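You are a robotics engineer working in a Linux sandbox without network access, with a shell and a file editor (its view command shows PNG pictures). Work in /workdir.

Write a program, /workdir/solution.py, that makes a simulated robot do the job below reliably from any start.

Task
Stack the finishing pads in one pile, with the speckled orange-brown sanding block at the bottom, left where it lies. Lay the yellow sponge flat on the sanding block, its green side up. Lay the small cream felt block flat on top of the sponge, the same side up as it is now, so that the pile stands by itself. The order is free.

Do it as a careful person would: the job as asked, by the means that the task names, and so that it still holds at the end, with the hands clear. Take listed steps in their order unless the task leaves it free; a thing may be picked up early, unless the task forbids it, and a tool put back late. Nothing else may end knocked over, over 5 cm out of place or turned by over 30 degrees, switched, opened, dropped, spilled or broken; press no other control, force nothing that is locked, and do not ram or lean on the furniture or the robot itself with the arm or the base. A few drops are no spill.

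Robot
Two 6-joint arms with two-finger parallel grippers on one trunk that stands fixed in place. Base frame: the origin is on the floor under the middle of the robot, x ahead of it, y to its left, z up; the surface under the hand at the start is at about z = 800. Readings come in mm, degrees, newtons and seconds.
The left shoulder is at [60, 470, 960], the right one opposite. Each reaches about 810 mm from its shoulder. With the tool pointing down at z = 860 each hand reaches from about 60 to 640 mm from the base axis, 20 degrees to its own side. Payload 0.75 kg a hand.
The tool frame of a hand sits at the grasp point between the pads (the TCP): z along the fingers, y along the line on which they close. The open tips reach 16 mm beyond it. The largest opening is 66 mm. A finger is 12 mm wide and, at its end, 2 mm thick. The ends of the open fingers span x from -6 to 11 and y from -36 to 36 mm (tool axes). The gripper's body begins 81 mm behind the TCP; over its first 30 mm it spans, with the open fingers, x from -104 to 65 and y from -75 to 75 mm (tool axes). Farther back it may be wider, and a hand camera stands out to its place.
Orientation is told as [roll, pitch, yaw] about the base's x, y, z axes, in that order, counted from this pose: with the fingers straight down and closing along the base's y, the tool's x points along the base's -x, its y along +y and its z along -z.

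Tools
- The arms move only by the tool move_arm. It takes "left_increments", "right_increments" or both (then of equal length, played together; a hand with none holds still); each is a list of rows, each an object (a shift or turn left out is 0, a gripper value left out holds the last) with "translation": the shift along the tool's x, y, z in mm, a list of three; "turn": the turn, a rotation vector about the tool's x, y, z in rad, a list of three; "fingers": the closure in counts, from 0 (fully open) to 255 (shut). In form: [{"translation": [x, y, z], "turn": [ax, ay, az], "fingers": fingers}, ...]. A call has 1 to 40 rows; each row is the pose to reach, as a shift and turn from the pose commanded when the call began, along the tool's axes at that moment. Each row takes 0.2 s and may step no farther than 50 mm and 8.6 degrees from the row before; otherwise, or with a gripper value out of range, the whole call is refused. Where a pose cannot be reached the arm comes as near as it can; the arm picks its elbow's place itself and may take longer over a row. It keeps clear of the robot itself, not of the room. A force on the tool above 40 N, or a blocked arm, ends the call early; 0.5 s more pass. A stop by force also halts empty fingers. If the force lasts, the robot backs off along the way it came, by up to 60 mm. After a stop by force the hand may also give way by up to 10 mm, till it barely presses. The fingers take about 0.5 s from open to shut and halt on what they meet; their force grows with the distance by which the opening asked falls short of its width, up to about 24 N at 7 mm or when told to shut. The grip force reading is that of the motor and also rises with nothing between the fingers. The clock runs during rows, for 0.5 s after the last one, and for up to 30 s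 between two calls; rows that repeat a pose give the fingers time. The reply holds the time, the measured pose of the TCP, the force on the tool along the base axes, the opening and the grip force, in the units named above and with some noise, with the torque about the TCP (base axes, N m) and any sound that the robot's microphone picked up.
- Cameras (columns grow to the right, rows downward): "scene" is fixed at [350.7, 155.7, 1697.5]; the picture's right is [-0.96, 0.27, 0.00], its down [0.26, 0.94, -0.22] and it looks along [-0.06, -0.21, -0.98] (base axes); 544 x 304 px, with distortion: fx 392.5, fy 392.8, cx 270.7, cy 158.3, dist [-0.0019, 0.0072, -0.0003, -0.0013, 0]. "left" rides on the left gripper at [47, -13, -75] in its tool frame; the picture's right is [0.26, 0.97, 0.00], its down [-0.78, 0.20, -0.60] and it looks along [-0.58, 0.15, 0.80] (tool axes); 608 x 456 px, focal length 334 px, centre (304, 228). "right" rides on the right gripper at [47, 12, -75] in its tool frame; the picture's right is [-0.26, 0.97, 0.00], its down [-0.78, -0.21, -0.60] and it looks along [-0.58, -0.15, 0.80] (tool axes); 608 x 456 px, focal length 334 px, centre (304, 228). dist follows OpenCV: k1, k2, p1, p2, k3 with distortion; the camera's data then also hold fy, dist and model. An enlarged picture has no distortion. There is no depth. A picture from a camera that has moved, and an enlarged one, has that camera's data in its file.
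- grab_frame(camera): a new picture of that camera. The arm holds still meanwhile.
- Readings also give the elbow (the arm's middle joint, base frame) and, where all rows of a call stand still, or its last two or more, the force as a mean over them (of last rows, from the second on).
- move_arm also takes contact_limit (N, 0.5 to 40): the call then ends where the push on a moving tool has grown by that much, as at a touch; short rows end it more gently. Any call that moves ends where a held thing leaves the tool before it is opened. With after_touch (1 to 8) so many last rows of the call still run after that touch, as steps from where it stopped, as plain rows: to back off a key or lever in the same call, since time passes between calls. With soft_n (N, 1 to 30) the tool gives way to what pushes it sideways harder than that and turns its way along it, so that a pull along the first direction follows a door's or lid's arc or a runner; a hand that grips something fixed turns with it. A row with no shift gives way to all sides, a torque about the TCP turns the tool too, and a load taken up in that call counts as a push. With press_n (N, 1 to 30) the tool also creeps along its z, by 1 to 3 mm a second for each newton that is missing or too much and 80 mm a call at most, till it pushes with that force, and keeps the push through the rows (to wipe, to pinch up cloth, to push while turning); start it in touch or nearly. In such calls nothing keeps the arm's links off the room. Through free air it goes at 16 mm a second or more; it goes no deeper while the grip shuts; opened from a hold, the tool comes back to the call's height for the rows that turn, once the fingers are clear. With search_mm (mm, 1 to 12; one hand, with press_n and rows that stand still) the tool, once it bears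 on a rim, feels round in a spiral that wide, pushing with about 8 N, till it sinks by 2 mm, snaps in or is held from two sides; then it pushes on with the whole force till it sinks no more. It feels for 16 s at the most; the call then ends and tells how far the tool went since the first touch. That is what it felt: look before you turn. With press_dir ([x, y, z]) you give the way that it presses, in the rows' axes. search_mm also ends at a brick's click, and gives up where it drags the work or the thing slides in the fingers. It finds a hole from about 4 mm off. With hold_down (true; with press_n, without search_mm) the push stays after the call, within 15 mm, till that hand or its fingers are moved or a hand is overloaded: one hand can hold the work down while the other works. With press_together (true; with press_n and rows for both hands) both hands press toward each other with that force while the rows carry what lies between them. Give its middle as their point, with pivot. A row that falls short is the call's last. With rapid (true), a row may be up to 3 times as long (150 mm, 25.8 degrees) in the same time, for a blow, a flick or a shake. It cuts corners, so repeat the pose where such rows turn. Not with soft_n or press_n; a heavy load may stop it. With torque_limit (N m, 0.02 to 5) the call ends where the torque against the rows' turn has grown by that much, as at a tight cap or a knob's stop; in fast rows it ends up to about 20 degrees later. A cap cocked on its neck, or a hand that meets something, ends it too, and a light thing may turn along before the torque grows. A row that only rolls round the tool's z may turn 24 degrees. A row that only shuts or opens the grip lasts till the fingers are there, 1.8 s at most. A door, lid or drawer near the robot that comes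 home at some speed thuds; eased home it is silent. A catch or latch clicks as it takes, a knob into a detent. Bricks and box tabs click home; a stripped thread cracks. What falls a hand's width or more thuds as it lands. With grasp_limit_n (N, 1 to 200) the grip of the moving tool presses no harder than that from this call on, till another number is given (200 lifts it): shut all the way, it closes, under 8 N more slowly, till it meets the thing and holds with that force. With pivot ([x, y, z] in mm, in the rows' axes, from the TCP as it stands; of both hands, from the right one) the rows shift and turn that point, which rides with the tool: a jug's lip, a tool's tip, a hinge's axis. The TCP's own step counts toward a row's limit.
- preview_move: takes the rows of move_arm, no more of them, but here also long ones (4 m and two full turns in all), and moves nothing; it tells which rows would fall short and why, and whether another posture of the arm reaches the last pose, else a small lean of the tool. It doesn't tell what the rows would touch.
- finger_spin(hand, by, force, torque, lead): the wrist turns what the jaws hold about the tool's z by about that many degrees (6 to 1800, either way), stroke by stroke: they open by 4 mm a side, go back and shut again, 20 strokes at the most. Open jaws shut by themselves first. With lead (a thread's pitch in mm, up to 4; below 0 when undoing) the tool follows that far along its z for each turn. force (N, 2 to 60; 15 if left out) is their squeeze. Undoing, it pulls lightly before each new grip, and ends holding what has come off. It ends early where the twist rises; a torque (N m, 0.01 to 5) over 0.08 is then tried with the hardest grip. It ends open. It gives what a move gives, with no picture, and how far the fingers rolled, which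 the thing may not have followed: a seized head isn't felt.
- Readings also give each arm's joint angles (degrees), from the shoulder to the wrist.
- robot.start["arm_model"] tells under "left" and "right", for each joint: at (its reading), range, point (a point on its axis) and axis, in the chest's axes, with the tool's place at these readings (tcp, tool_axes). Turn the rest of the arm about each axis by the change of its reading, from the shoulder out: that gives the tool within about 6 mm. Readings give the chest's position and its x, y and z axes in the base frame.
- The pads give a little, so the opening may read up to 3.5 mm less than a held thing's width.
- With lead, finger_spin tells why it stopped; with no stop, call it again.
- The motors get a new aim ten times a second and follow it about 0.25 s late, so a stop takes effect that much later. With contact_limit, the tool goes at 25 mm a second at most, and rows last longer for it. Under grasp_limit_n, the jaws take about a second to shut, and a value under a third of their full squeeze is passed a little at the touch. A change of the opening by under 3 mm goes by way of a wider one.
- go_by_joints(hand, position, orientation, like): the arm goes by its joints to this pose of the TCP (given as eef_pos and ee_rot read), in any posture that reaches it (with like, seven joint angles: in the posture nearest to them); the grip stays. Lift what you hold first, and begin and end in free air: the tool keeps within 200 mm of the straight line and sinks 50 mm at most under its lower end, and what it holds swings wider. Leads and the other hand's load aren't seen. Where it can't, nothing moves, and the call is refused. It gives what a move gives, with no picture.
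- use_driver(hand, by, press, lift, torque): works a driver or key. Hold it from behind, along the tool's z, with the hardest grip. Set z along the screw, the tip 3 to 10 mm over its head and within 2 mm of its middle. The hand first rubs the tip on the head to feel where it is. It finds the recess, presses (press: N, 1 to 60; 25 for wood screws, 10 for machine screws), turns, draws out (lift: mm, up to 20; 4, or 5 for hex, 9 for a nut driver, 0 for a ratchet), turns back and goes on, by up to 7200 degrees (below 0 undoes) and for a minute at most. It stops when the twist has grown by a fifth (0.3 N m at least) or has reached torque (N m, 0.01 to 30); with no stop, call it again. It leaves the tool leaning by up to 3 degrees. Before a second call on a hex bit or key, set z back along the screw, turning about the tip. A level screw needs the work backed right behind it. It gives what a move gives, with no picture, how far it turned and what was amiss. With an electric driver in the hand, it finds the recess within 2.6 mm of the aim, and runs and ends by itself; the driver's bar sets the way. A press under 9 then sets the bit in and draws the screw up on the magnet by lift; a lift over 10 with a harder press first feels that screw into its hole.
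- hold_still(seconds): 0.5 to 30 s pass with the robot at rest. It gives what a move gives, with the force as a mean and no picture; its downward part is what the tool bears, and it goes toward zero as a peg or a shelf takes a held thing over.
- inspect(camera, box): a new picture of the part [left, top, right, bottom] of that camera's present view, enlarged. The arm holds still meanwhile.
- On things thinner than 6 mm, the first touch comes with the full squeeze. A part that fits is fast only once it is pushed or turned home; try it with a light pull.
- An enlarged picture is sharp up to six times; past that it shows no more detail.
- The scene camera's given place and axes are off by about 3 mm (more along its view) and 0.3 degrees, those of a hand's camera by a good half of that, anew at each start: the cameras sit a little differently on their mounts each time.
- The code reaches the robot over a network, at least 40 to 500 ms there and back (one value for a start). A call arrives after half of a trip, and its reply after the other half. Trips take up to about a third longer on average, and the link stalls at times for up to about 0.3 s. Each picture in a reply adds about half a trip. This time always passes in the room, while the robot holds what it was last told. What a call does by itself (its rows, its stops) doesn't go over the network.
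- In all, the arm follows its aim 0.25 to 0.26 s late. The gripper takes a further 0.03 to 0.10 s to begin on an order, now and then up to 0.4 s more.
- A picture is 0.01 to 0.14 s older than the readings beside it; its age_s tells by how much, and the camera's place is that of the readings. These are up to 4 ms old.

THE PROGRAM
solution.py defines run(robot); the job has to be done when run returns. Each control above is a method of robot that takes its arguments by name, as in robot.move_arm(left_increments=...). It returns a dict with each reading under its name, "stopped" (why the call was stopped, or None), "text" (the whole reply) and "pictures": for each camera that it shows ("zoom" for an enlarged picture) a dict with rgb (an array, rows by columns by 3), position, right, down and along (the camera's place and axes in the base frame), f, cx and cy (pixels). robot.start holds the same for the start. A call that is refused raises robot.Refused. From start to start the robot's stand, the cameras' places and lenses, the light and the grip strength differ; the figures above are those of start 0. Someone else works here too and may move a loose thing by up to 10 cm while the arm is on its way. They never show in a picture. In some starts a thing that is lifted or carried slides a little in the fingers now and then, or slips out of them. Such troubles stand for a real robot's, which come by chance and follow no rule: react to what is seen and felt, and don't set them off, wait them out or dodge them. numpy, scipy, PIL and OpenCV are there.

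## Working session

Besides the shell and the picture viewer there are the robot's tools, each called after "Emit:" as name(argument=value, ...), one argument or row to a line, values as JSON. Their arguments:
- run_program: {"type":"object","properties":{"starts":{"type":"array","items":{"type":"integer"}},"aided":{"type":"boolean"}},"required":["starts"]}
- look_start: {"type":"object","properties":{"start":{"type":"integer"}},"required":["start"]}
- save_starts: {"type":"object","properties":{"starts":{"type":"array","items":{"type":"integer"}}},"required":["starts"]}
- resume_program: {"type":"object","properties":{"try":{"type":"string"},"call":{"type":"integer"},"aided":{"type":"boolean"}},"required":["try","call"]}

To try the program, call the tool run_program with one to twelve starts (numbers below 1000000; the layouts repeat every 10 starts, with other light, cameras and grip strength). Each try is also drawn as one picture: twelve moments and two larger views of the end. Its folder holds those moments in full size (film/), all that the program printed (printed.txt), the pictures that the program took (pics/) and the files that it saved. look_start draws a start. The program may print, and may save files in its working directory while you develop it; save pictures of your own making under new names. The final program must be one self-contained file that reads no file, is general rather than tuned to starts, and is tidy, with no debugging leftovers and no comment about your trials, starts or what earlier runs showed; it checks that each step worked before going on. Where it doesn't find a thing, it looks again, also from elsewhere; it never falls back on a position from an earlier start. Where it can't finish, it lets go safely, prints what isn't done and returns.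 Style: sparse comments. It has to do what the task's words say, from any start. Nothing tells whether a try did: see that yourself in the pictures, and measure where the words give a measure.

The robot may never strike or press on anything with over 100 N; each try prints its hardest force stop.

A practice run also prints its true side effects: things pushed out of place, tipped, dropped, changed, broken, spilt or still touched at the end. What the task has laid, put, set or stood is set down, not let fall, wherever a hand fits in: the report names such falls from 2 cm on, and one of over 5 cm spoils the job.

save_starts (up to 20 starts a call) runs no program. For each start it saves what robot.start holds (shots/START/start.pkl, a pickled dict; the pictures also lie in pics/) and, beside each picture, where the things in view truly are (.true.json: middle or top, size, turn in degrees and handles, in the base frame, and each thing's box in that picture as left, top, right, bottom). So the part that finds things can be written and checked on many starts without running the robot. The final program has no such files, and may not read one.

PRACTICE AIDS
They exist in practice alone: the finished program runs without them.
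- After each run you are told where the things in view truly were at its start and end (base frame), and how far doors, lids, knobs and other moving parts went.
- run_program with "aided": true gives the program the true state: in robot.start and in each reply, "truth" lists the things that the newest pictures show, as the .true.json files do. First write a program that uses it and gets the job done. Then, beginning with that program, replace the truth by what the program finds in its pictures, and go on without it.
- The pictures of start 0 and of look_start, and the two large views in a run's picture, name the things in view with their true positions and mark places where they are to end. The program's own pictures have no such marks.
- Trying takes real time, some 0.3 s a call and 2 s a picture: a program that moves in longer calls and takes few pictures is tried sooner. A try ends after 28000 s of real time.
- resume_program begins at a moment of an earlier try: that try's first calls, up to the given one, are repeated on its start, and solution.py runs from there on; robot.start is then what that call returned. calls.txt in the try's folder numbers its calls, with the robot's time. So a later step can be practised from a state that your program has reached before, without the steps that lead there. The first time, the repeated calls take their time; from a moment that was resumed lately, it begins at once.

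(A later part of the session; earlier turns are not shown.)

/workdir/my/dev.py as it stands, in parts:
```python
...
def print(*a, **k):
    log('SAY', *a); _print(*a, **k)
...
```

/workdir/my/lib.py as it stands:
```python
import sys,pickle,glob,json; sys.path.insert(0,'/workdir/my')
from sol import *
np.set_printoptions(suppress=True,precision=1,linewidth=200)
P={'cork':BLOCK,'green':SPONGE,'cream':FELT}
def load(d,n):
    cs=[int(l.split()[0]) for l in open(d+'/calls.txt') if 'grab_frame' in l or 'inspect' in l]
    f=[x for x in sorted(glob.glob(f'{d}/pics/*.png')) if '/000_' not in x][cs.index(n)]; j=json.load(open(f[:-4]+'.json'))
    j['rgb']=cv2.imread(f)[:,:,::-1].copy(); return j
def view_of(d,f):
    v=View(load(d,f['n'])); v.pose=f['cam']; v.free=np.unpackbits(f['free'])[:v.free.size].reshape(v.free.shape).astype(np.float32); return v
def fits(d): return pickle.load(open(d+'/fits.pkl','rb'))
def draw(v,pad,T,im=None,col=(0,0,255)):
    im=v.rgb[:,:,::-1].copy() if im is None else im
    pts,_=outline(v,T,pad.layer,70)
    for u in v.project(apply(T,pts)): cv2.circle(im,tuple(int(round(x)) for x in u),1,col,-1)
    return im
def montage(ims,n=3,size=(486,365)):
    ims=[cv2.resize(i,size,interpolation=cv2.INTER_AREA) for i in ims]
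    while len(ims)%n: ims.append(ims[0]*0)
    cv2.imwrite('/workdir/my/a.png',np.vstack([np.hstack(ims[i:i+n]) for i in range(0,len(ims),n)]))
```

Emit:
run_program(
  starts=[7,8,9,10,11,12,13,14,15,16],
  aided=true,
)

```text
start 7: the program ran to its end; ended at 93 s after 59 calls; force stops 0; side effects: none; picture: runs/015_start7/film.png
truly, at the start (base frame, mm): sponge middle [485.0, -230.0, 816.0]; sanding block middle [485.0, -50.0, 815.0], turned -90.0 degrees; hard felt polishing block middle [485.0, 130.0, 811.0], turned -90.0 degrees; pine scrap middle [640.0, -330.0, 809.0], turned -20.0 degrees; battery pack middle [575.0, -456.0, 826.0], turned -90.0 degrees; left long clamp screw handle middle [701.0, 182.0, 852.0], turned to 0.0 degrees (shut -3888.0, open 216.0); right long clamp screw handle middle [706.0, -127.0, 852.0], turned to -0.0 degrees (shut -3024.0, open 1080.0); right long clamp clutch tab middle [750.0, -177.0, 853.0], turned to -0.0 degrees (shut 0.0, open 9.0)
truly, at the end (base frame, mm): sponge middle [486.0, -51.0, 846.0]; sanding block middle [485.0, -50.0, 815.0], turned -90.0 degrees; hard felt polishing block middle [485.0, -52.0, 873.0], turned -82.0 degrees
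truly, parts that move: left long clamp screw handle turns from -3888 (shut) to 216 (open) degrees: 0 at the start, 0 to 0 on the way, 0 at the end; right long clamp screw handle turns from -3024 (shut) to 1080 (open) degrees: -0 at the start, -0 to -0 on the way, -0 at the end; right long clamp clutch tab turns from 0 (shut) to 9 (open) degrees: -0 at the start, -0 to -0 on the way, -0 at the end; driver trigger slides from 0 (shut) to 8 (open) mm: -0 at the start, -0 to -0 on the way, -0 at the end; right long clamp sliding jaw slides from 68 (shut) to 1000 (open) mm: 871.4 at the start, 871.4 to 871.4 on the way, 871.4 at the end; right long clamp swivel pad slides from -21 (shut) to 8 (open) mm: -0 at the start, -0 to -0 on the way, -0 at the end; left long clamp clutch tab turns from 0 (shut) to 9 (open) degrees: -0 at the start, -0 to -0 on the way, -0 at the end; left long clamp sliding jaw slides from 68 (shut) to 1000 (open) mm: 876.5 at the start, 876.5 to 876.5 on the way, 876.5 at the end
The pile stands.

start 8: the program ran to its end; ended at 93 s after 59 calls; force stops 0; side effects: none; picture: runs/015_start8/film.png
truly, at the start (base frame, mm): sponge middle [435.0, -230.0, 816.0]; sanding block middle [435.0, -50.0, 815.0], turned -90.0 degrees; hard felt polishing block middle [435.0, 130.0, 811.0], turned -90.0 degrees; pine scrap middle [590.0, -330.0, 809.0], turned -20.0 degrees; battery pack middle [525.0, -456.0, 826.0], turned -90.0 degrees; right long clamp screw handle middle [656.0, -127.0, 852.0], turned to -0.0 degrees (shut -3024.0, open 1080.0); left long clamp screw handle middle [651.0, 182.0, 852.0], turned to 0.0 degrees (shut -3888.0, open 216.0); right long clamp clutch tab middle [700.0, -177.0, 853.0],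 turned to -0.0 degrees (shut 0.0, open 9.0); cordless driver middle [618.0, -460.0, 826.0], turned -90.0 degrees; right long clamp sliding jaw middle [715.0, -191.0, 853.0], slid to 871.4 (shut 68.0, open 1000.0); left long clamp clutch tab middle [689.0, 217.0, 853.0], turned to -0.0 degrees (shut 0.0, open 9.0); left long clamp sliding jaw middle [704.0, 234.0, 853.0], slid to 876.5 (shut 68.0, open 1000.0); right long clamp swivel pad middle [762.0, -135.0, 852.0], slid to -0.0 (shut -21.0, open 8.0); near cross clamp sliding jaw middle [779.0, -228.0, 837.0], slid to 458.2 (shut 68.0, open 1000.0); near cross clamp clutch tab middle [795.0, -243.0, 837.0], turned to -0.0 degrees (shut 0.0, open 9.0); left long clamp swivel pad middle [758.0, 176.0, 852.0], slid to 0.0 (shut -27.0, open 2.0)
truly, at the end (base frame, mm): sponge middle [435.0, -48.0, 846.0]; sanding block middle [435.0, -50.0, 815.0], turned -90.0 degrees; hard felt polishing block middle [430.0, -51.0, 873.0], turned -90.0 degrees; battery pack middle [525.0, -456.0, 826.0], turned -90.0 degrees; pine scrap middle [590.0, -330.0, 809.0], turned -20.0 degrees; cordless driver middle [618.0, -460.0, 826.0], turned -90.0 degrees; left long clamp screw handle middle [651.0, 182.0, 852.0], turned to 0.0 degrees (shut -3888.0, open 216.0)
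truly, parts that move: right long clamp screw handle turns from -3024 (shut) to 1080 (open) degrees: -0 at the start, -0 to -0 on the way, -0 at the end; left long clamp screw handle turns from -3888 (shut) to 216 (open) degrees: 0 at the start, 0 to 0 on the way, 0 at the end; right long clamp clutch tab turns from 0 (shut) to 9 (open) degrees: -0 at the start, -0 to -0 on the way, -0 at the end; right long clamp sliding jaw slides from 68 (shut) to 1000 (open) mm: 871.4 at the start, 871.4 to 871.4 on the way, 871.4 at the end; left long clamp clutch tab turns from 0 (shut) to 9 (open) degrees: -0 at the start, -0 to -0 on the way, -0 at the end; left long clamp sliding jaw slides from 68 (shut) to 1000 (open) mm: 876.5 at the start, 876.5 to 876.5 on the way, 876.5 at the end; right long clamp swivel pad slides from -21 (shut) to 8 (open) mm: -0 at the start, -0 to -0 on the way, -0 at the end; near cross clamp sliding jaw slides from 68 (shut) to 1000 (open) mm: 458.2 at the start, 458.2 to 458.2 on the way, 458.2 at the end
The pile stands.

start 9: the program ran to its end; ended at 105 s after 67 calls; force stops 0; side effects: none; picture: runs/015_start9/film.png
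truly, at the start (base frame, mm): sponge middle [435.0, -180.0, 816.0]; sanding block middle [435.0, 0.0, 815.0], turned -90.0 degrees; hard felt polishing block middle [435.0, 180.0, 811.0], turned -90.0 degrees; battery pack middle [525.0, -406.0, 826.0], turned -90.0 degrees; pine scrap middle [590.0, -280.0, 809.0], turned -20.0 degrees; right long clamp screw handle middle [656.0, -77.0, 852.0], turned to -0.0 degrees (shut -3024.0, open 1080.0); cordless driver middle [618.0, -410.0, 826.0], turned -90.0 degrees; driver trigger middle [624.0, -422.0, 826.0], slid to -0.0 (shut 0.0, open 8.0); right long clamp clutch tab middle [700.0, -127.0, 853.0], turned to -0.0 degrees (shut 0.0, open 9.0); right long clamp sliding jaw middle [715.0, -142.0, 853.0], slid to 871.4 (shut 68.0, open 1000.0)
truly, at the end (base frame, mm): sponge middle [436.0, -2.0, 846.0]; sanding block middle [435.0, 0.0, 815.0], turned -90.0 degrees; hard felt polishing block middle [433.0, 178.0, 811.0], turned -91.0 degrees; battery pack middle [525.0, -406.0, 826.0], turned -90.0 degrees; pine scrap middle [590.0, -280.0, 809.0], turned -20.0 degrees; driver trigger middle [624.0, -422.0, 826.0], slid to -0.0 (shut 0.0, open 8.0); cordless driver middle [618.0, -410.0, 826.0], turned -90.0 degrees; pine block with screws middle [555.0, -650.0, 819.0], turned -90.0 degrees
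truly, parts that move: right long clamp screw handle turns from -3024 (shut) to 1080 (open) degrees: -0 at the start, -0 to -0 on the way, -0 at the end; driver trigger slides from 0 (shut) to 8 (open) mm: -0 at the start, -0 to -0 on the way, -0 at the end; right long clamp clutch tab turns from 0 (shut) to 9 (open) degrees: -0 at the start, -0 to -0 on the way, -0 at the end; right long clamp sliding jaw slides from 68 (shut) to 1000 (open) mm: 871.4 at the start, 871.4 to 871.4 on the way, 871.4 at the end; left long clamp screw handle turns from -3888 (shut) to 216 (open) degrees: 0 at the start, 0 to 0 on the way, 0 at the end; left long clamp clutch tab turns from 0 (shut) to 9 (open) degrees: -0 at the start, -0 to -0 on the way, -0 at the end; right long clamp swivel pad slides from -21 (shut) to 8 (open) mm: -0 at the start, -0 to -0 on the way, -0 at the end; left long clamp sliding jaw slides from 68 (shut) to 1000 (open) mm: 876.5 at the start, 876.5 to 876.5 on the way, 876.5 at the end
the felt block is not in the fingers
the sanding block is not in sight
the sanding block is not in sight
the sanding block is not in sight
The pile is not finished.

start 10: the program ran to its end; ended at 180 s after 81 calls; force stops 0; side effects: none; picture: runs/015_start10/film.png
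truly, at the start (base frame, mm): sponge middle [435.0, -180.0, 816.0]; sanding block middle [435.0, 0.0, 815.0], turned -90.0 degrees; hard felt polishing block middle [435.0, 180.0, 811.0], turned -90.0 degrees; pine scrap middle [590.0, -280.0, 809.0], turned -20.0 degrees; battery pack middle [525.0, -406.0, 826.0], turned -90.0 degrees; right long clamp screw handle middle [656.0, -77.0, 852.0], turned to -0.0 degrees (shut -3024.0, open 1080.0); right long clamp clutch tab middle [700.0, -127.0, 853.0], turned to -0.0 degrees (shut 0.0, open 9.0); cordless driver middle [618.0, -410.0, 826.0], turned -90.0 degrees; driver trigger middle [624.0, -422.0, 826.0], slid to -0.0 (shut 0.0, open 8.0); right long clamp sliding jaw middle [715.0, -142.0, 853.0], slid to 871.4 (shut 68.0, open 1000.0); left long clamp screw handle middle [651.0, 232.0, 852.0], turned to 0.0 degrees (shut -3888.0, open 216.0)
truly, at the end (base frame, mm): sponge middle [439.0, 2.0, 846.0]; sanding block middle [435.0, 0.0, 815.0], turned -90.0 degrees; hard felt polishing block middle [434.0, 179.0, 811.0], turned -90.0 degrees; battery pack middle [525.0, -406.0, 826.0], turned -90.0 degrees; cordless driver middle [618.0, -410.0, 826.0], turned -90.0 degrees; pine block with screws middle [555.0, -650.0, 819.0], turned -90.0 degrees
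truly, parts that move: right long clamp screw handle turns from -3024 (shut) to 1080 (open) degrees: -0 at the start, -0 to -0 on the way, -0 at the end; right long clamp clutch tab turns from 0 (shut) to 9 (open) degrees: -0 at the start, -0 to -0 on the way, -0 at the end; driver trigger slides from 0 (shut) to 8 (open) mm: -0 at the start, -0 to -0 on the way, -0 at the end; right long clamp sliding jaw slides from 68 (shut) to 1000 (open) mm: 871.4 at the start, 871.4 to 871.4 on the way, 871.4 at the end; left long clamp screw handle turns from -3888 (shut) to 216 (open) degrees: 0 at the start, 0 to 0 on the way, 0 at the end; left long clamp clutch tab turns from 0 (shut) to 9 (open) degrees: -0 at the start, -0 to -0 on the way, -0 at the end; right long clamp swivel pad slides from -21 (shut) to 8 (open) mm: -0 at the start, -0 to -0 on the way, -0 at the end; left long clamp sliding jaw slides from 68 (shut) to 1000 (open) mm: 876.5 at the start, 876.5 to 876.5 on the way, 876.5 at the end
the felt block is not in the fingers
the felt block has been moved
the felt block is out of reach
the sanding block is not in sight
The pile is not finished.

start 11: the program ran to its end; ended at 95 s after 59 calls; force stops 0; side effects: none; picture: runs/015_start11/film.png
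truly, at the start (base frame, mm): sponge middle [485.0, -230.0, 816.0]; sanding block middle [485.0, -50.0, 815.0], turned -90.0 degrees; hard felt polishing block middle [485.0, 130.0, 811.0], turned -90.0 degrees; left long clamp screw handle middle [701.0, 182.0, 852.0], turned to 0.0 degrees (shut -3888.0, open 216.0); battery pack middle [575.0, -456.0, 826.0], turned -90.0 degrees; right long clamp screw handle middle [706.0, -127.0, 852.0], turned to -0.0 degrees (shut -3024.0, open 1080.0); pine scrap middle [640.0, -330.0, 809.0], turned -20.0 degrees; left long clamp clutch tab middle [739.0, 217.0, 853.0], turned to -0.0 degrees (shut 0.0, open 9.0)
truly, at the end (base frame, mm): sponge middle [486.0, -49.0, 846.0]; sanding block middle [485.0, -50.0, 815.0], turned -90.0 degrees; hard felt polishing block middle [482.0, -51.0, 873.0], turned -75.0 degrees; battery pack middle [575.0, -456.0, 826.0], turned -90.0 degrees; pine scrap middle [640.0, -330.0, 809.0], turned -20.0 degrees
truly, parts that move: left long clamp screw handle turns from -3888 (shut) to 216 (open) degrees: 0 at the start, 0 to 0 on the way, 0 at the end; right long clamp screw handle turns from -3024 (shut) to 1080 (open) degrees: -0 at the start, -0 to -0 on the way, -0 at the end; left long clamp clutch tab turns from 0 (shut) to 9 (open) degrees: -0 at the start, -0 to -0 on the way, -0 at the end; driver trigger slides from 0 (shut) to 8 (open) mm: -0 at the start, -0 to -0 on the way, -0 at the end; right long clamp clutch tab turns from 0 (shut) to 9 (open) degrees: -0 at the start, -0 to -0 on the way, -0 at the end; right long clamp sliding jaw slides from 68 (shut) to 1000 (open) mm: 871.4 at the start, 871.4 to 871.4 on the way, 871.4 at the end; right long clamp swivel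 pad slides from -21 (shut) to 8 (open) mm: -0 at the start, -0 to -0 on the way, -0 at the end; left long clamp sliding jaw slides from 68 (shut) to 1000 (open) mm: 876.5 at the start, 876.5 to 876.5 on the way, 876.5 at the end
The pile stands.

start 12: the program ran to its end; ended at 120 s after 59 calls; force stops 0; side effects: none; picture: runs/015_start12/film.png
truly, at the start (base frame, mm): sponge middle [435.0, -230.0, 816.0]; sanding block middle [435.0, -50.0, 815.0], turned -90.0 degrees; hard felt polishing block middle [435.0, 130.0, 811.0], turned -90.0 degrees; pine scrap middle [590.0, -330.0, 809.0], turned -20.0 degrees; battery pack middle [525.0, -456.0, 826.0], turned -90.0 degrees; right long clamp screw handle middle [656.0, -127.0, 852.0], turned to -0.0 degrees (shut -3024.0, open 1080.0); right long clamp clutch tab middle [700.0, -177.0, 853.0], turned to -0.0 degrees (shut 0.0, open 9.0); right long clamp sliding jaw middle [715.0, -192.0, 853.0], slid to 871.4 (shut 68.0, open 1000.0); cordless driver middle [618.0, -460.0, 826.0], turned -90.0 degrees; left long clamp screw handle middle [651.0, 182.0, 852.0], turned to 0.0 degrees (shut -3888.0, open 216.0); right long clamp swivel pad middle [762.0, -135.0, 852.0], slid to -0.0 (shut -21.0, open 8.0); near cross clamp sliding jaw middle [779.0, -228.0, 837.0], slid to 458.2 (shut 68.0, open 1000.0); left long clamp clutch tab middle [689.0, 217.0, 853.0], turned to -0.0 degrees (shut 0.0, open 9.0); near cross clamp clutch tab middle [795.0, -243.0, 837.0], turned to -0.0 degrees (shut 0.0, open 9.0); left long clamp sliding jaw middle [704.0, 234.0, 853.0], slid to 876.5 (shut 68.0, open 1000.0); driver chuck middle [665.0, -541.0, 826.0], turned to 0.0 degrees (shut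 0.0, open 360.0)
truly, at the end (base frame, mm): sponge middle [436.0, -48.0, 846.0]; sanding block middle [435.0, -50.0, 815.0], turned -90.0 degrees; hard felt polishing block middle [438.0, -47.0, 873.0], turned -89.0 degrees; pine scrap middle [590.0, -330.0, 809.0], turned -20.0 degrees; left long clamp screw handle middle [651.0, 182.0, 852.0], turned to 0.0 degrees (shut -3888.0, open 216.0)
truly, parts that move: right long clamp screw handle turns from -3024 (shut) to 1080 (open) degrees: -0 at the start, -0 to -0 on the way, -0 at the end; right long clamp clutch tab turns from 0 (shut) to 9 (open) degrees: -0 at the start, -0 to -0 on the way, -0 at the end; right long clamp sliding jaw slides from 68 (shut) to 1000 (open) mm: 871.4 at the start, 871.4 to 871.4 on the way, 871.4 at the end; left long clamp screw handle turns from -3888 (shut) to 216 (open) degrees: 0 at the start, 0 to 0 on the way, 0 at the end; right long clamp swivel pad slides from -21 (shut) to 8 (open) mm: -0 at the start, -0 to -0 on the way, -0 at the end; near cross clamp sliding jaw slides from 68 (shut) to 1000 (open) mm: 458.2 at the start, 458.2 to 458.2 on the way, 458.2 at the end; left long clamp clutch tab turns from 0 (shut) to 9 (open) degrees: -0 at the start, -0 to -0 on the way, -0 at the end; near cross clamp clutch tab turns from 0 (shut) to 9 (open) degrees: -0 at the start, -0 to -0 on the way, -0 at the end
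The pile stands.

start 13: the program ran to its end; ended at 89 s after 59 calls; force stops 0; side effects: none; picture: runs/015_start13/film.png
truly, at the start (base frame, mm): sponge middle [435.0, -180.0, 816.0]; sanding block middle [435.0, 0.0, 815.0], turned -90.0 degrees; hard felt polishing block middle [435.0, 180.0, 811.0], turned -90.0 degrees; left long clamp screw handle middle [651.0, 232.0, 852.0], turned to 0.0 degrees (shut -3888.0, open 216.0); right long clamp screw handle middle [656.0, -77.0, 852.0], turned to -0.0 degrees (shut -3024.0, open 1080.0); left long clamp clutch tab middle [689.0, 267.0, 853.0], turned to -0.0 degrees (shut 0.0, open 9.0); left long clamp sliding jaw middle [704.0, 284.0, 853.0], slid to 876.5 (shut 68.0, open 1000.0); right long clamp clutch tab middle [700.0, -127.0, 853.0], turned to -0.0 degrees (shut 0.0, open 9.0); pine scrap middle [590.0, -280.0, 809.0], turned -20.0 degrees
truly, at the end (base frame, mm): sponge middle [436.0, 0.0, 846.0]; sanding block middle [435.0, 0.0, 815.0], turned -90.0 degrees; hard felt polishing block middle [437.0, 4.0, 873.0], turned -91.0 degrees; battery pack middle [525.0, -406.0, 826.0], turned -90.0 degrees; pine scrap middle [590.0, -280.0, 809.0], turned -20.0 degrees; driver trigger middle [625.0, -422.0, 826.0], slid to -0.0 (shut 0.0, open 8.0); cordless driver middle [618.0, -410.0, 826.0], turned -90.0 degrees; left long clamp screw handle middle [651.0, 232.0, 852.0], turned to 0.0 degrees (shut -3888.0, open 216.0); left long clamp clutch tab middle [689.0, 267.0, 853.0], turned to -0.0 degrees (shut 0.0, open 9.0)
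truly, parts that move: left long clamp screw handle turns from -3888 (shut) to 216 (open) degrees: 0 at the start, 0 to 0 on the way, 0 at the end; right long clamp screw handle turns from -3024 (shut) to 1080 (open) degrees: -0 at the start, -0 to -0 on the way, -0 at the end; left long clamp clutch tab turns from 0 (shut) to 9 (open) degrees: -0 at the start, -0 to -0 on the way, -0 at the end; left long clamp sliding jaw slides from 68 (shut) to 1000 (open) mm: 876.5 at the start, 876.5 to 876.5 on the way, 876.5 at the end; right long clamp clutch tab turns from 0 (shut) to 9 (open) degrees: -0 at the start, -0 to -0 on the way, -0 at the end; brass screw turns from -1800 (shut) to 2520 (open) degrees: 0 at the start, 0 to 0 on the way, 0 at the end; driver trigger slides from 0 (shut) to 8 (open) mm: -0 at the start, -0 to -0 on the way, -0 at the end; right long clamp sliding jaw slides from 68 (shut) to 1000 (open) mm: 871.4 at the start, 871.4 to 871.4 on the way, 871.4 at the end
The pile stands.

start 14: the program ran to its end; ended at 144 s after 73 calls; force stops 0; side effects: none; picture: runs/015_start14/film.png
truly, at the start (base frame, mm): sponge middle [485.0, -230.0, 816.0]; sanding block middle [485.0, -50.0, 815.0], turned -90.0 degrees; hard felt polishing block middle [485.0, 130.0, 811.0], turned -90.0 degrees; battery pack middle [575.0, -456.0, 826.0], turned -90.0 degrees; pine scrap middle [640.0, -330.0, 809.0], turned -20.0 degrees; right long clamp screw handle middle [706.0, -127.0, 852.0], turned to -0.0 degrees (shut -3024.0, open 1080.0)
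truly, at the end (base frame, mm): sponge middle [487.0, -51.0, 846.0]; sanding block middle [485.0, -50.0, 815.0], turned -90.0 degrees; hard felt polishing block middle [489.0, -52.0, 873.0], turned -82.0 degrees
truly, parts that move: right long clamp screw handle turns from -3024 (shut) to 1080 (open) degrees: -0 at the start, -0 to -0 on the way, -0 at the end; driver trigger slides from 0 (shut) to 8 (open) mm: -0 at the start, -0 to -0 on the way, -0 at the end; right long clamp clutch tab turns from 0 (shut) to 9 (open) degrees: -0 at the start, -0 to -0 on the way, -0 at the end; left long clamp screw handle turns from -3888 (shut) to 216 (open) degrees: 0 at the start, 0 to 0 on the way, 0 at the end; right long clamp sliding jaw slides from 68 (shut) to 1000 (open) mm: 871.4 at the start, 871.4 to 871.4 on the way, 871.4 at the end; right long clamp swivel pad slides from -21 (shut) to 8 (open) mm: -0 at the start, -0 to -0 on the way, -0 at the end; left long clamp clutch tab turns from 0 (shut) to 9 (open) degrees: -0 at the start, -0 to -0 on the way, -0 at the end; left long clamp sliding jaw slides from 68 (shut) to 1000 (open) mm: 876.5 at the start, 876.5 to 876.5 on the way, 876.5 at the end
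the sanding block is not in sight
the sanding block is not in sight
the sanding block is not in sight
The pile is not finished.

start 15: the program ran to its end; ended at 112 s after 59 calls; force stops 0; side effects: none; picture: runs/015_start15/film.png
truly, at the start (base frame, mm): sponge middle [435.0, -230.0, 816.0]; sanding block middle [435.0, -50.0, 815.0], turned -90.0 degrees; hard felt polishing block middle [435.0, 130.0, 811.0], turned -90.0 degrees; pine scrap middle [590.0, -330.0, 809.0], turned -20.0 degrees; right long clamp screw handle middle [656.0, -127.0, 852.0], turned to -0.0 degrees (shut -3024.0, open 1080.0); left long clamp screw handle middle [651.0, 182.0, 852.0], turned to 0.0 degrees (shut -3888.0, open 216.0); battery pack middle [525.0, -456.0, 826.0], turned -90.0 degrees; right long clamp clutch tab middle [700.0, -177.0, 853.0], turned to -0.0 degrees (shut 0.0, open 9.0); right long clamp sliding jaw middle [715.0, -192.0, 853.0], slid to 871.4 (shut 68.0, open 1000.0); left long clamp clutch tab middle [689.0, 217.0, 853.0], turned to -0.0 degrees (shut 0.0, open 9.0); cordless driver middle [618.0, -460.0, 826.0], turned -90.0 degrees; driver trigger middle [624.0, -472.0, 826.0], slid to -0.0 (shut 0.0, open 8.0); left long clamp sliding jaw middle [704.0, 234.0, 853.0], slid to 876.5 (shut 68.0, open 1000.0); right long clamp swivel pad middle [762.0, -135.0, 852.0], slid to -0.0 (shut -21.0, open 8.0); left long clamp swivel pad middle [758.0, 176.0, 852.0], slid to 0.0 (shut -27.0, open 2.0); driver direction switch middle [692.0, -437.0, 826.0], slid to 0.0 (shut 0.0, open 14.0)
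truly, at the end (base frame, mm): sponge middle [435.0, -48.0, 846.0]; sanding block middle [435.0, -50.0, 815.0], turned -90.0 degrees; hard felt polishing block middle [436.0, -46.0, 873.0], turned -91.0 degrees; battery pack middle [525.0, -456.0, 826.0], turned -90.0 degrees; pine scrap middle [590.0, -330.0, 809.0], turned -20.0 degrees; driver trigger middle [624.0, -472.0, 826.0], slid to -0.0 (shut 0.0, open 8.0); cordless driver middle [618.0, -460.0, 826.0], turned -90.0 degrees
truly, parts that move: right long clamp screw handle turns from -3024 (shut) to 1080 (open) degrees: -0 at the start, -0 to -0 on the way, -0 at the end; left long clamp screw handle turns from -3888 (shut) to 216 (open) degrees: 0 at the start, 0 to 0 on the way, 0 at the end; right long clamp clutch tab turns from 0 (shut) to 9 (open) degrees: -0 at the start, -0 to -0 on the way, -0 at the end; right long clamp sliding jaw slides from 68 (shut) to 1000 (open) mm: 871.4 at the start, 871.4 to 871.4 on the way, 871.4 at the end; left long clamp clutch tab turns from 0 (shut) to 9 (open) degrees: -0 at the start, -0 to -0 on the way, -0 at the end; driver trigger slides from 0 (shut) to 8 (open) mm: -0 at the start, -0 to -0 on the way, -0 at the end; left long clamp sliding jaw slides from 68 (shut) to 1000 (open) mm: 876.5 at the start, 876.5 to 876.5 on the way, 876.5 at the end; right long clamp swivel pad slides from -21 (shut) to 8 (open) mm: -0 at the start, -0 to -0 on the way, -0 at the end
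The pile stands.

start 16: the program ran to its end; ended at 130 s after 79 calls; force stops 0; side effects: none; picture: runs/015_start16/film.png
truly, at the start (base frame, mm): sponge middle [435.0, -180.0, 816.0]; sanding block middle [435.0, 0.0, 815.0], turned -90.0 degrees; hard felt polishing block middle [435.0, 180.0, 811.0], turned -90.0 degrees; left long clamp screw handle middle [651.0, 232.0, 852.0], turned to 0.0 degrees (shut -3888.0, open 216.0); right long clamp screw handle middle [656.0, -77.0, 852.0], turned to -0.0 degrees (shut -3024.0, open 1080.0); left long clamp clutch tab middle [689.0, 267.0, 853.0], turned to -0.0 degrees (shut 0.0, open 9.0); right long clamp clutch tab middle [700.0, -127.0, 853.0], turned to -0.0 degrees (shut 0.0, open 9.0); left long clamp sliding jaw middle [704.0, 284.0, 853.0], slid to 876.5 (shut 68.0, open 1000.0)
truly, at the end (base frame, mm): sponge middle [437.0, 1.0, 846.0]; sanding block middle [435.0, 0.0, 815.0], turned -90.0 degrees; hard felt polishing block middle [437.0, 179.0, 811.0], turned -90.0 degrees; battery pack middle [525.0, -406.0, 826.0], turned -90.0 degrees; left long clamp screw handle middle [651.0, 232.0, 852.0], turned to 0.0 degrees (shut -3888.0, open 216.0); pine scrap middle [590.0, -280.0, 809.0], turned -20.0 degrees; left long clamp sliding jaw middle [704.0, 284.0, 853.0], slid to 876.5 (shut 68.0, open 1000.0); driver trigger middle [624.0, -422.0, 826.0], slid to -0.0 (shut 0.0, open 8.0); cordless driver middle [618.0, -410.0, 826.0], turned -90.0 degrees; pine block with screws middle [555.0, -650.0, 819.0], turned -90.0 degrees; driver chuck middle [665.0, -491.0, 826.0], turned to 0.0 degrees (shut 0.0, open 360.0)
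truly, parts that move: left long clamp screw handle turns from -3888 (shut) to 216 (open) degrees: 0 at the start, 0 to 0 on the way, 0 at the end; right long clamp screw handle turns from -3024 (shut) to 1080 (open) degrees: -0 at the start, -0 to -0 on the way, -0 at the end; left long clamp clutch tab turns from 0 (shut) to 9 (open) degrees: -0 at the start, -0 to -0 on the way, -0 at the end; right long clamp clutch tab turns from 0 (shut) to 9 (open) degrees: -0 at the start, -0 to -0 on the way, -0 at the end; left long clamp sliding jaw slides from 68 (shut) to 1000 (open) mm: 876.5 at the start, 876.5 to 876.5 on the way, 876.5 at the end; driver trigger slides from 0 (shut) to 8 (open) mm: -0 at the start, -0 to -0 on the way, -0 at the end; driver chuck turns from 0 (shut) to 360 (open) degrees: 0 at the start, 0 to 0 on the way, 0 at the end; right long clamp sliding jaw slides from 68 (shut) to 1000 (open) mm: 871.4 at the start, 871.4 to 871.4 on the way, 871.4 at the end
the felt block is not in the fingers
the felt block has been moved
the sponge is not where it was
the sanding block is not in sight
The pile is not finished.
```

```bash
cd /workdir; for s in 9 10 16; do echo == $s; grep -v twist runs/015_start$s/out.txt | awk '$1>=43' | cut -c1-135 | head -24; done; echo == 14;  grep -v twist runs/015_start14/out.txt | awk '$1>=50' | cut -c1-135 | head -14
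```

```text
== 9
 43  67.5 pick     cream m0.89 s1.00 c0.68 at [430. 181. 805.] d [ 0.4 -0.4  0.4] [ 0. -0.  0.] err [-5.  1. -6.]
 45  70.5       truth hard f [433.0, 179.0, 811.0] -91.0 0 []
 46  72.1       truth hard f [433.0, 178.0, 835.0] -91.0 1 []
 47  72.1 in_hand  cream m0.89 s0.79 c0.54 at [428. 179. 828.] d [ 1.5 -0.7  0.2] [-0.5 -0.2 -0.4] err [-5.  1. -7.]
 47  72.1 SAY the felt block is not in the fingers
 48  73.6       truth hard f [433.0, 178.0, 811.0] -91.0 0 []
 53  81.2 search   cream m1.00 s1.00 c1.00 at [425. 175. 805.] d [ 3. -1.  0.] [ 0.  -0.  -1.4] err [-8. -3. -6.]
 53  81.2 search   cream m0.74 s0.63 c0.80 at [ 574. -300.  805.] d [0.7 0.7 0. ] [0.  0.  0.4] err [ 141. -478.   -6.]
 53  81.2 search   green m1.00 s1.00 c1.00 at [426.  -7. 836.] d [-0.5  1.9 -0. ] [-0.  -0.  -0.5] err [-10.  -5. -10.]
 53  81.2 SAY the sanding block is not in sight
 55  86.7    miss left rise [ 0.3  2.1 -0.2] [-0. -0. -0.] stretch 331
 58  89.1 search   cream m1.00 s1.00 c1.00 at [425. 175. 805.] d [-0.4 -1.   0. ] [ 0.  -0.  -1.4] err [-8. -3. -6.]
 58  89.1 search   cream m0.74 s0.63 c0.80 at [ 574. -300.  805.] d [0.7 0.7 0. ] [0.  0.  0.4] err [ 141. -478.   -6.]
 58  89.1 search   green m1.00 s1.00 c1.00 at [426.  -7. 836.] d [-0.5  1.9 -0. ] [-0.  -0.  -0.5] err [-10.  -5. -10.]
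 58  89.1 SAY the sanding block is not in sight
 63  97.0 search   cream m1.00 s1.00 c1.00 at [425. 175. 805.] d [ 3. -1.  0.] [ 0.  -0.  -1.4] err [-8. -3. -6.]
 63  97.0 search   cream m0.76 s0.63 c0.80 at [ 574. -300.  805.] d [0.8 0.7 0. ] [0.  0.  0.3] err [ 141. -478.   -6.]
 63  97.0 search   green m1.00 s1.00 c1.00 at [426.  -7. 836.] d [-0.5  1.9 -0. ] [-0.  -0.  -0.5] err [-10.  -5. -10.]
 63  97.0 SAY the sanding block is not in sight
 67 104.8 SAY The pile is not finished.
== 10
 43  89.3 pick     cream m0.94 s0.99 c0.72 at [431. 177. 809.] d [ 0.2 -0.4  0.6] [ 0.   0.3 -0. ] err [-4. -3. -2.]
 46  95.5       truth hard f [434.0, 179.0, 832.0] -90.0 0 []
 47  95.5 in_hand  cream m0.87 s0.78 c0.55 at [430. 176. 830.] d [0.9 0.3 0.3] [-0.3  0.2  0. ] err [-4. -3. -2.]
 47  95.5 SAY the felt block is not in the fingers
 48  98.0       truth hard f [434.0, 179.0, 811.0] -90.0 0 []
 53 107.0 search   cream m1.00 s1.00 c1.00 at [435. 176. 808.] d [ 0.3 -0.2  0. ] [ 0.   0.  -0.1] err [ 1. -3. -3.]
 53 107.0 search   green m0.81 s1.00 c1.00 at [437.   1. 845.] d [ 0.6  0.9 -0. ] [-0.   0.  -1.4] err [-2. -1. -1.]
 53 107.0 plan left 25 8 [433.  -5. 872.] yaw -91 stretch 554
 55 114.5 examine  green m1.00 s1.00 c1.00 at [434.  -7. 844.] d [ 2.1  0.3 -0.8] [ 0.2 -2.   0.6] err [-5. -9. -2.]
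 57 117.0 examine  green m1.00 s1.00 c1.00 at [433.  -3. 845.] d [0.1 0.2 1.1] [ 0.1  0.6 -0.5] err [-6. -5. -1.]
 57 117.0 plan left 25 8 [433.  -3. 871.] yaw -94 stretch 564
 59 120.6 examine  cream m0.82 s1.00 c1.00 at [430. 178. 813.] d [-0.9 -1.8  4.8] [  4.4 -12.9   0.4] err [-4. -1.  2.]
 59 120.6 SAY the felt block has been moved
 65 131.3 search   cream m1.00 s1.00 c1.00 at [436. 175. 813.] d [2.7 2.2 0. ] [ 0.   0.  -0.1] err [ 2. -4.  2.]
 65 131.3 search   green m0.84 s1.00 c1.00 at [437.   1. 843.] d [ 0.5  1.1 -0. ] [-0.   0.  -1.4] err [-2. -1. -3.]
 65 131.3 plan left 25 8 [433.  -3. 871.] yaw -94 stretch 564
 67 138.8 examine  green m1.00 s1.00 c1.00 at [431.  -3. 841.] d [-0.3 -1.1 -2.2] [-0.3 -0.8  0.3] err [-8. -5. -5.]
 69 141.5 examine  green m1.00 s0.65 c1.00 at [431.   3. 841.] d [-2.4  3.9  8.5] [-0.5  1.1 -0.6] err [-8.  1. -5.]
 69 141.5 SAY the felt block is out of reach
 72 159.9    miss left rise [-904.8  214.2  -39.9] [-18.9  -8.7  85.9] stretch 1169
 75 168.6    miss left travel [-268.1  -42.8  -37.9] [ 1.1 -2.3 60.9] stretch 1049
 76 168.6 search   cream m1.00 s1.00 c1.00 at [436. 175. 813.] d [2.6 2.2 0. ] [ 0.  0. -0.] err [ 2. -4.  2.]
 76 168.6 search   green m1.00 s1.00 c1.00 at [432.   0. 822.] d [-0.4  2.1 -0. ] [-0.   0.  -1.3] err [ -7.  -2. -24.]
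 76 168.6 SAY the sanding block is not in sight
== 16
 43  69.3 pick     cream m0.85 s1.00 c0.55 at [436. 183. 811.] d [-0.1 -0.2  0.6] [0.3 0.4 0.2] err [1. 3. 0.]
 44  70.7    miss left pick [ 1.  -2.6  3.1] [0.5 0.1 0.2] stretch 424
 46  73.7       truth hard f [436.0, 180.0, 833.0] -90.0 1 []
 47  73.7 in_hand  cream m0.70 s0.81 c0.43 at [437. 181. 829.] d [ 2.8  1.  -3.2] [-1.3 -7.7 -0.3] err [ 1.  2. -4.]
 47  73.7 SAY the felt block is not in the fingers
 48  75.2       truth hard f [437.0, 179.0, 811.0] -90.0 0 []
 53  82.8 search   cream m1.00 s1.00 c1.00 at [436. 183. 810.] d [ 0.5  1.7 -0. ] [0.  0.  0.3] err [-1.  4. -1.]
 53  82.8 search   cream m0.72 s0.99 c0.89 at [ 637. -129.  810.] d [ 2.5 -1.3  0. ] [-0.  0.  1.] err [ 200. -308.   -1.]
 53  82.8 search   green m0.98 s1.00 c1.00 at [436.   4. 845.] d [ 0.4  1.7 -0. ] [-0.  -0.  -0.7] err [-1.  3. -1.]
 53  82.8 plan left 25 8 [435.   2. 872.] yaw -90 stretch 549
 55  89.3 examine  green m1.00 s1.00 c1.00 at [435.   2. 844.] d [-0.2 -0.4 -1.5] [-1.3 -1.1 -0.9] err [-2.  1. -2.]
 57  90.9 examine  green m1.00 s1.00 c1.00 at [438.   3. 844.] d [ 1.1 -0.9  2.7] [1.2 1.4 0.2] err [ 1.  2. -2.]
 57  90.9 plan left 25 8 [438.   1. 867.] yaw -87 stretch 544
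 59  93.5 examine  cream m0.83 s1.00 c1.00 at [446. 178. 807.] d [ 4.1 10.  -3.5] [ -5.7 -17.9   0.4] err [ 9. -1. -4.]
 59  93.5 SAY the felt block has been moved
 65 101.4 search   cream m1.00 s1.00 c1.00 at [436. 183. 807.] d [ 0.6  1.6 -0. ] [0.  0.  0.3] err [-1.  4. -4.]
 65 101.4 search   cream m0.81 s1.00 c0.87 at [ 632. -129.  807.] d [-1.9  0.8 -0. ] [ 0.  -0.  -0.1] err [ 195. -308.   -4.]
 65 101.4 search   green m0.99 s1.00 c1.00 at [437.   3. 836.] d [-0.7  1.3 -0. ] [-0.  -0.  -0.7] err [ -0.   2. -10.]
 65 101.4 plan left 25 8 [438.   1. 867.] yaw -87 stretch 544
 67 107.9 examine  green m1.00 s1.00 c1.00 at [445.   1. 825.] d [ 0.3  3.9 -9.1] [-0.8 -2.4 -0.3] err [  8.  -0. -21.]
 69 110.5 examine  green m0.00 s0.00 c0.00 at [491.   4. 742.] d [ 0.  0. -0.] [-0. -0. -0.] err [  54.    3. -104.]
 69 110.5 SAY the sponge is not where it was
 71 116.8    miss left rise [-67.  201.6  -4.1] [-0.6  0.4 -0.2] stretch 616
 75 121.2 search   cream m1.00 s1.00 c1.00 at [436. 183. 807.] d [ 0.6  1.6 -0. ] [0.  0.  0.3] err [-1.  4. -4.]
== 14
 50 100.5       truth hard f [491.0, -49.0, 886.0] -81.0 3 []
 51 100.5 in_hand  cream m0.90 s0.76 c0.90 at [485. -56. 878.] d [-2.3 -0.3  1.3] [ 0.7 -5.1  0.5] err [-6. -7. -8.]
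 52 103.1       truth hard f [489.0, -52.0, 875.0] -82.0 3 []
 53 104.8       truth hard f [489.0, -52.0, 873.0] -82.0 0 []
 54 106.4    miss left transfer [ 0.7 -0.7  1.9] [0.  0.2 0.1] stretch 587
 55 108.7    miss left transfer [-0.7  0.1 -2.4] [-0.2 -0.1  0.1] stretch 594
 57 110.7 check_pile cream m1.00 s1.00 c1.00 at [483. -60. 864.] d [ 1.3 -2.1  2.3] [ 0.4  0.  -1.8] err [-6. -8. -9.]
 57 110.7 check_pile green m0.96 s0.66 c1.00 at [481. -60. 836.] d [-0.  -2.2 -2.7] [ 1.1 -0.1  0.7] err [ -6.  -9. -10.]
 57 110.7 check_pile cork  m0.88 s0.24 c0.00 at [479. -57. 818.] d [-1.1  5.3 -0. ] [-0.   0.   0.4] err [-6. -7.  3.]
 57 110.7 PILE green [ 2.9 -3.3 17.6] tilt 0.0 true [ 2. -1. 31.]
 57 110.7 PILE cream [ 2.3 -0.1 28. ] tilt 1.2 true [ 2. -1. 27.]
 59 116.0 search   cream m1.00 s1.00 c1.00 at [487. -52. 865.] d [-0.4  0.5  0. ] [ 0.  -0.  -2.5] err [-2. -0. -8.]
 59 116.0 SAY the sanding block is not in sight
 64 125.5 search   cream m1.00 s1.00 c1.00 at [487. -52. 865.] d [-0.4  0.5  0. ] [ 0.  -0.  -2.5] err [-2. -0. -8.]
```

```bash
cd /workdir && cat > my/t13.py <<'E'
from lib import *
np.set_printoptions(precision=4)
for f in fits('runs/015_start16'):
    if f['who']=='examine': print(f['n'],np.linalg.svd(f['cam'][:3,:3])[1])
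E
python3 my/t13.py; grep -l "tilt" runs/*/out.txt >/dev/null; grep -h "truth sponge" runs/00*/out.txt runs/010*/out.txt runs/011*/out.txt runs/012*/out.txt 2>/dev/null | tail -0; for d in runs/010_start? runs/011_start? runs/012_start?; do echo $d $(grep "truth sponge" $d/out.txt | tail -1) $(ls $d/pics | grep scene.png | tail -1); done
```

```text
5 [1.0001 1.     0.9999]
7 [1.0002 1.     0.9999]
9 [1.0008 1.0004 0.9995]
11 [1.0024 1.0013 0.9986]
33 [1.0001 1.     0.9999]
35 [1.0003 1.0001 0.9999]
37 [1.0015 1.0004 0.9997]
39 [1.0045 1.0013 0.9992]
55 [1.017  1.0047 0.9971]
57 [1.0535 1.0146 0.9912]
59 [1.2132 1.0554 0.9679]
67 [1.2132 1.0554 0.9679]
69 [2.1321 1.2353 0.8805]
runs/010_start0 075_scene.png
runs/010_start1 034_scene.png
runs/010_start2 075_scene.png
runs/011_start0 47 67.6 truth sponge [413.0, 12.0, 846.0] [859, 833, 833, 859] 035_scene.png
runs/011_start1 22 35.1 truth sponge [490.0, -51.0, 846.0] [859, 859, 859, 859] 035_scene.png
runs/011_start2 46 66.0 truth sponge [371.0, -93.0, 831.0] [839, 839, 823, 823] 034_scene.png
runs/012_start0 000_scene.png
runs/012_start3 000_scene.png
```

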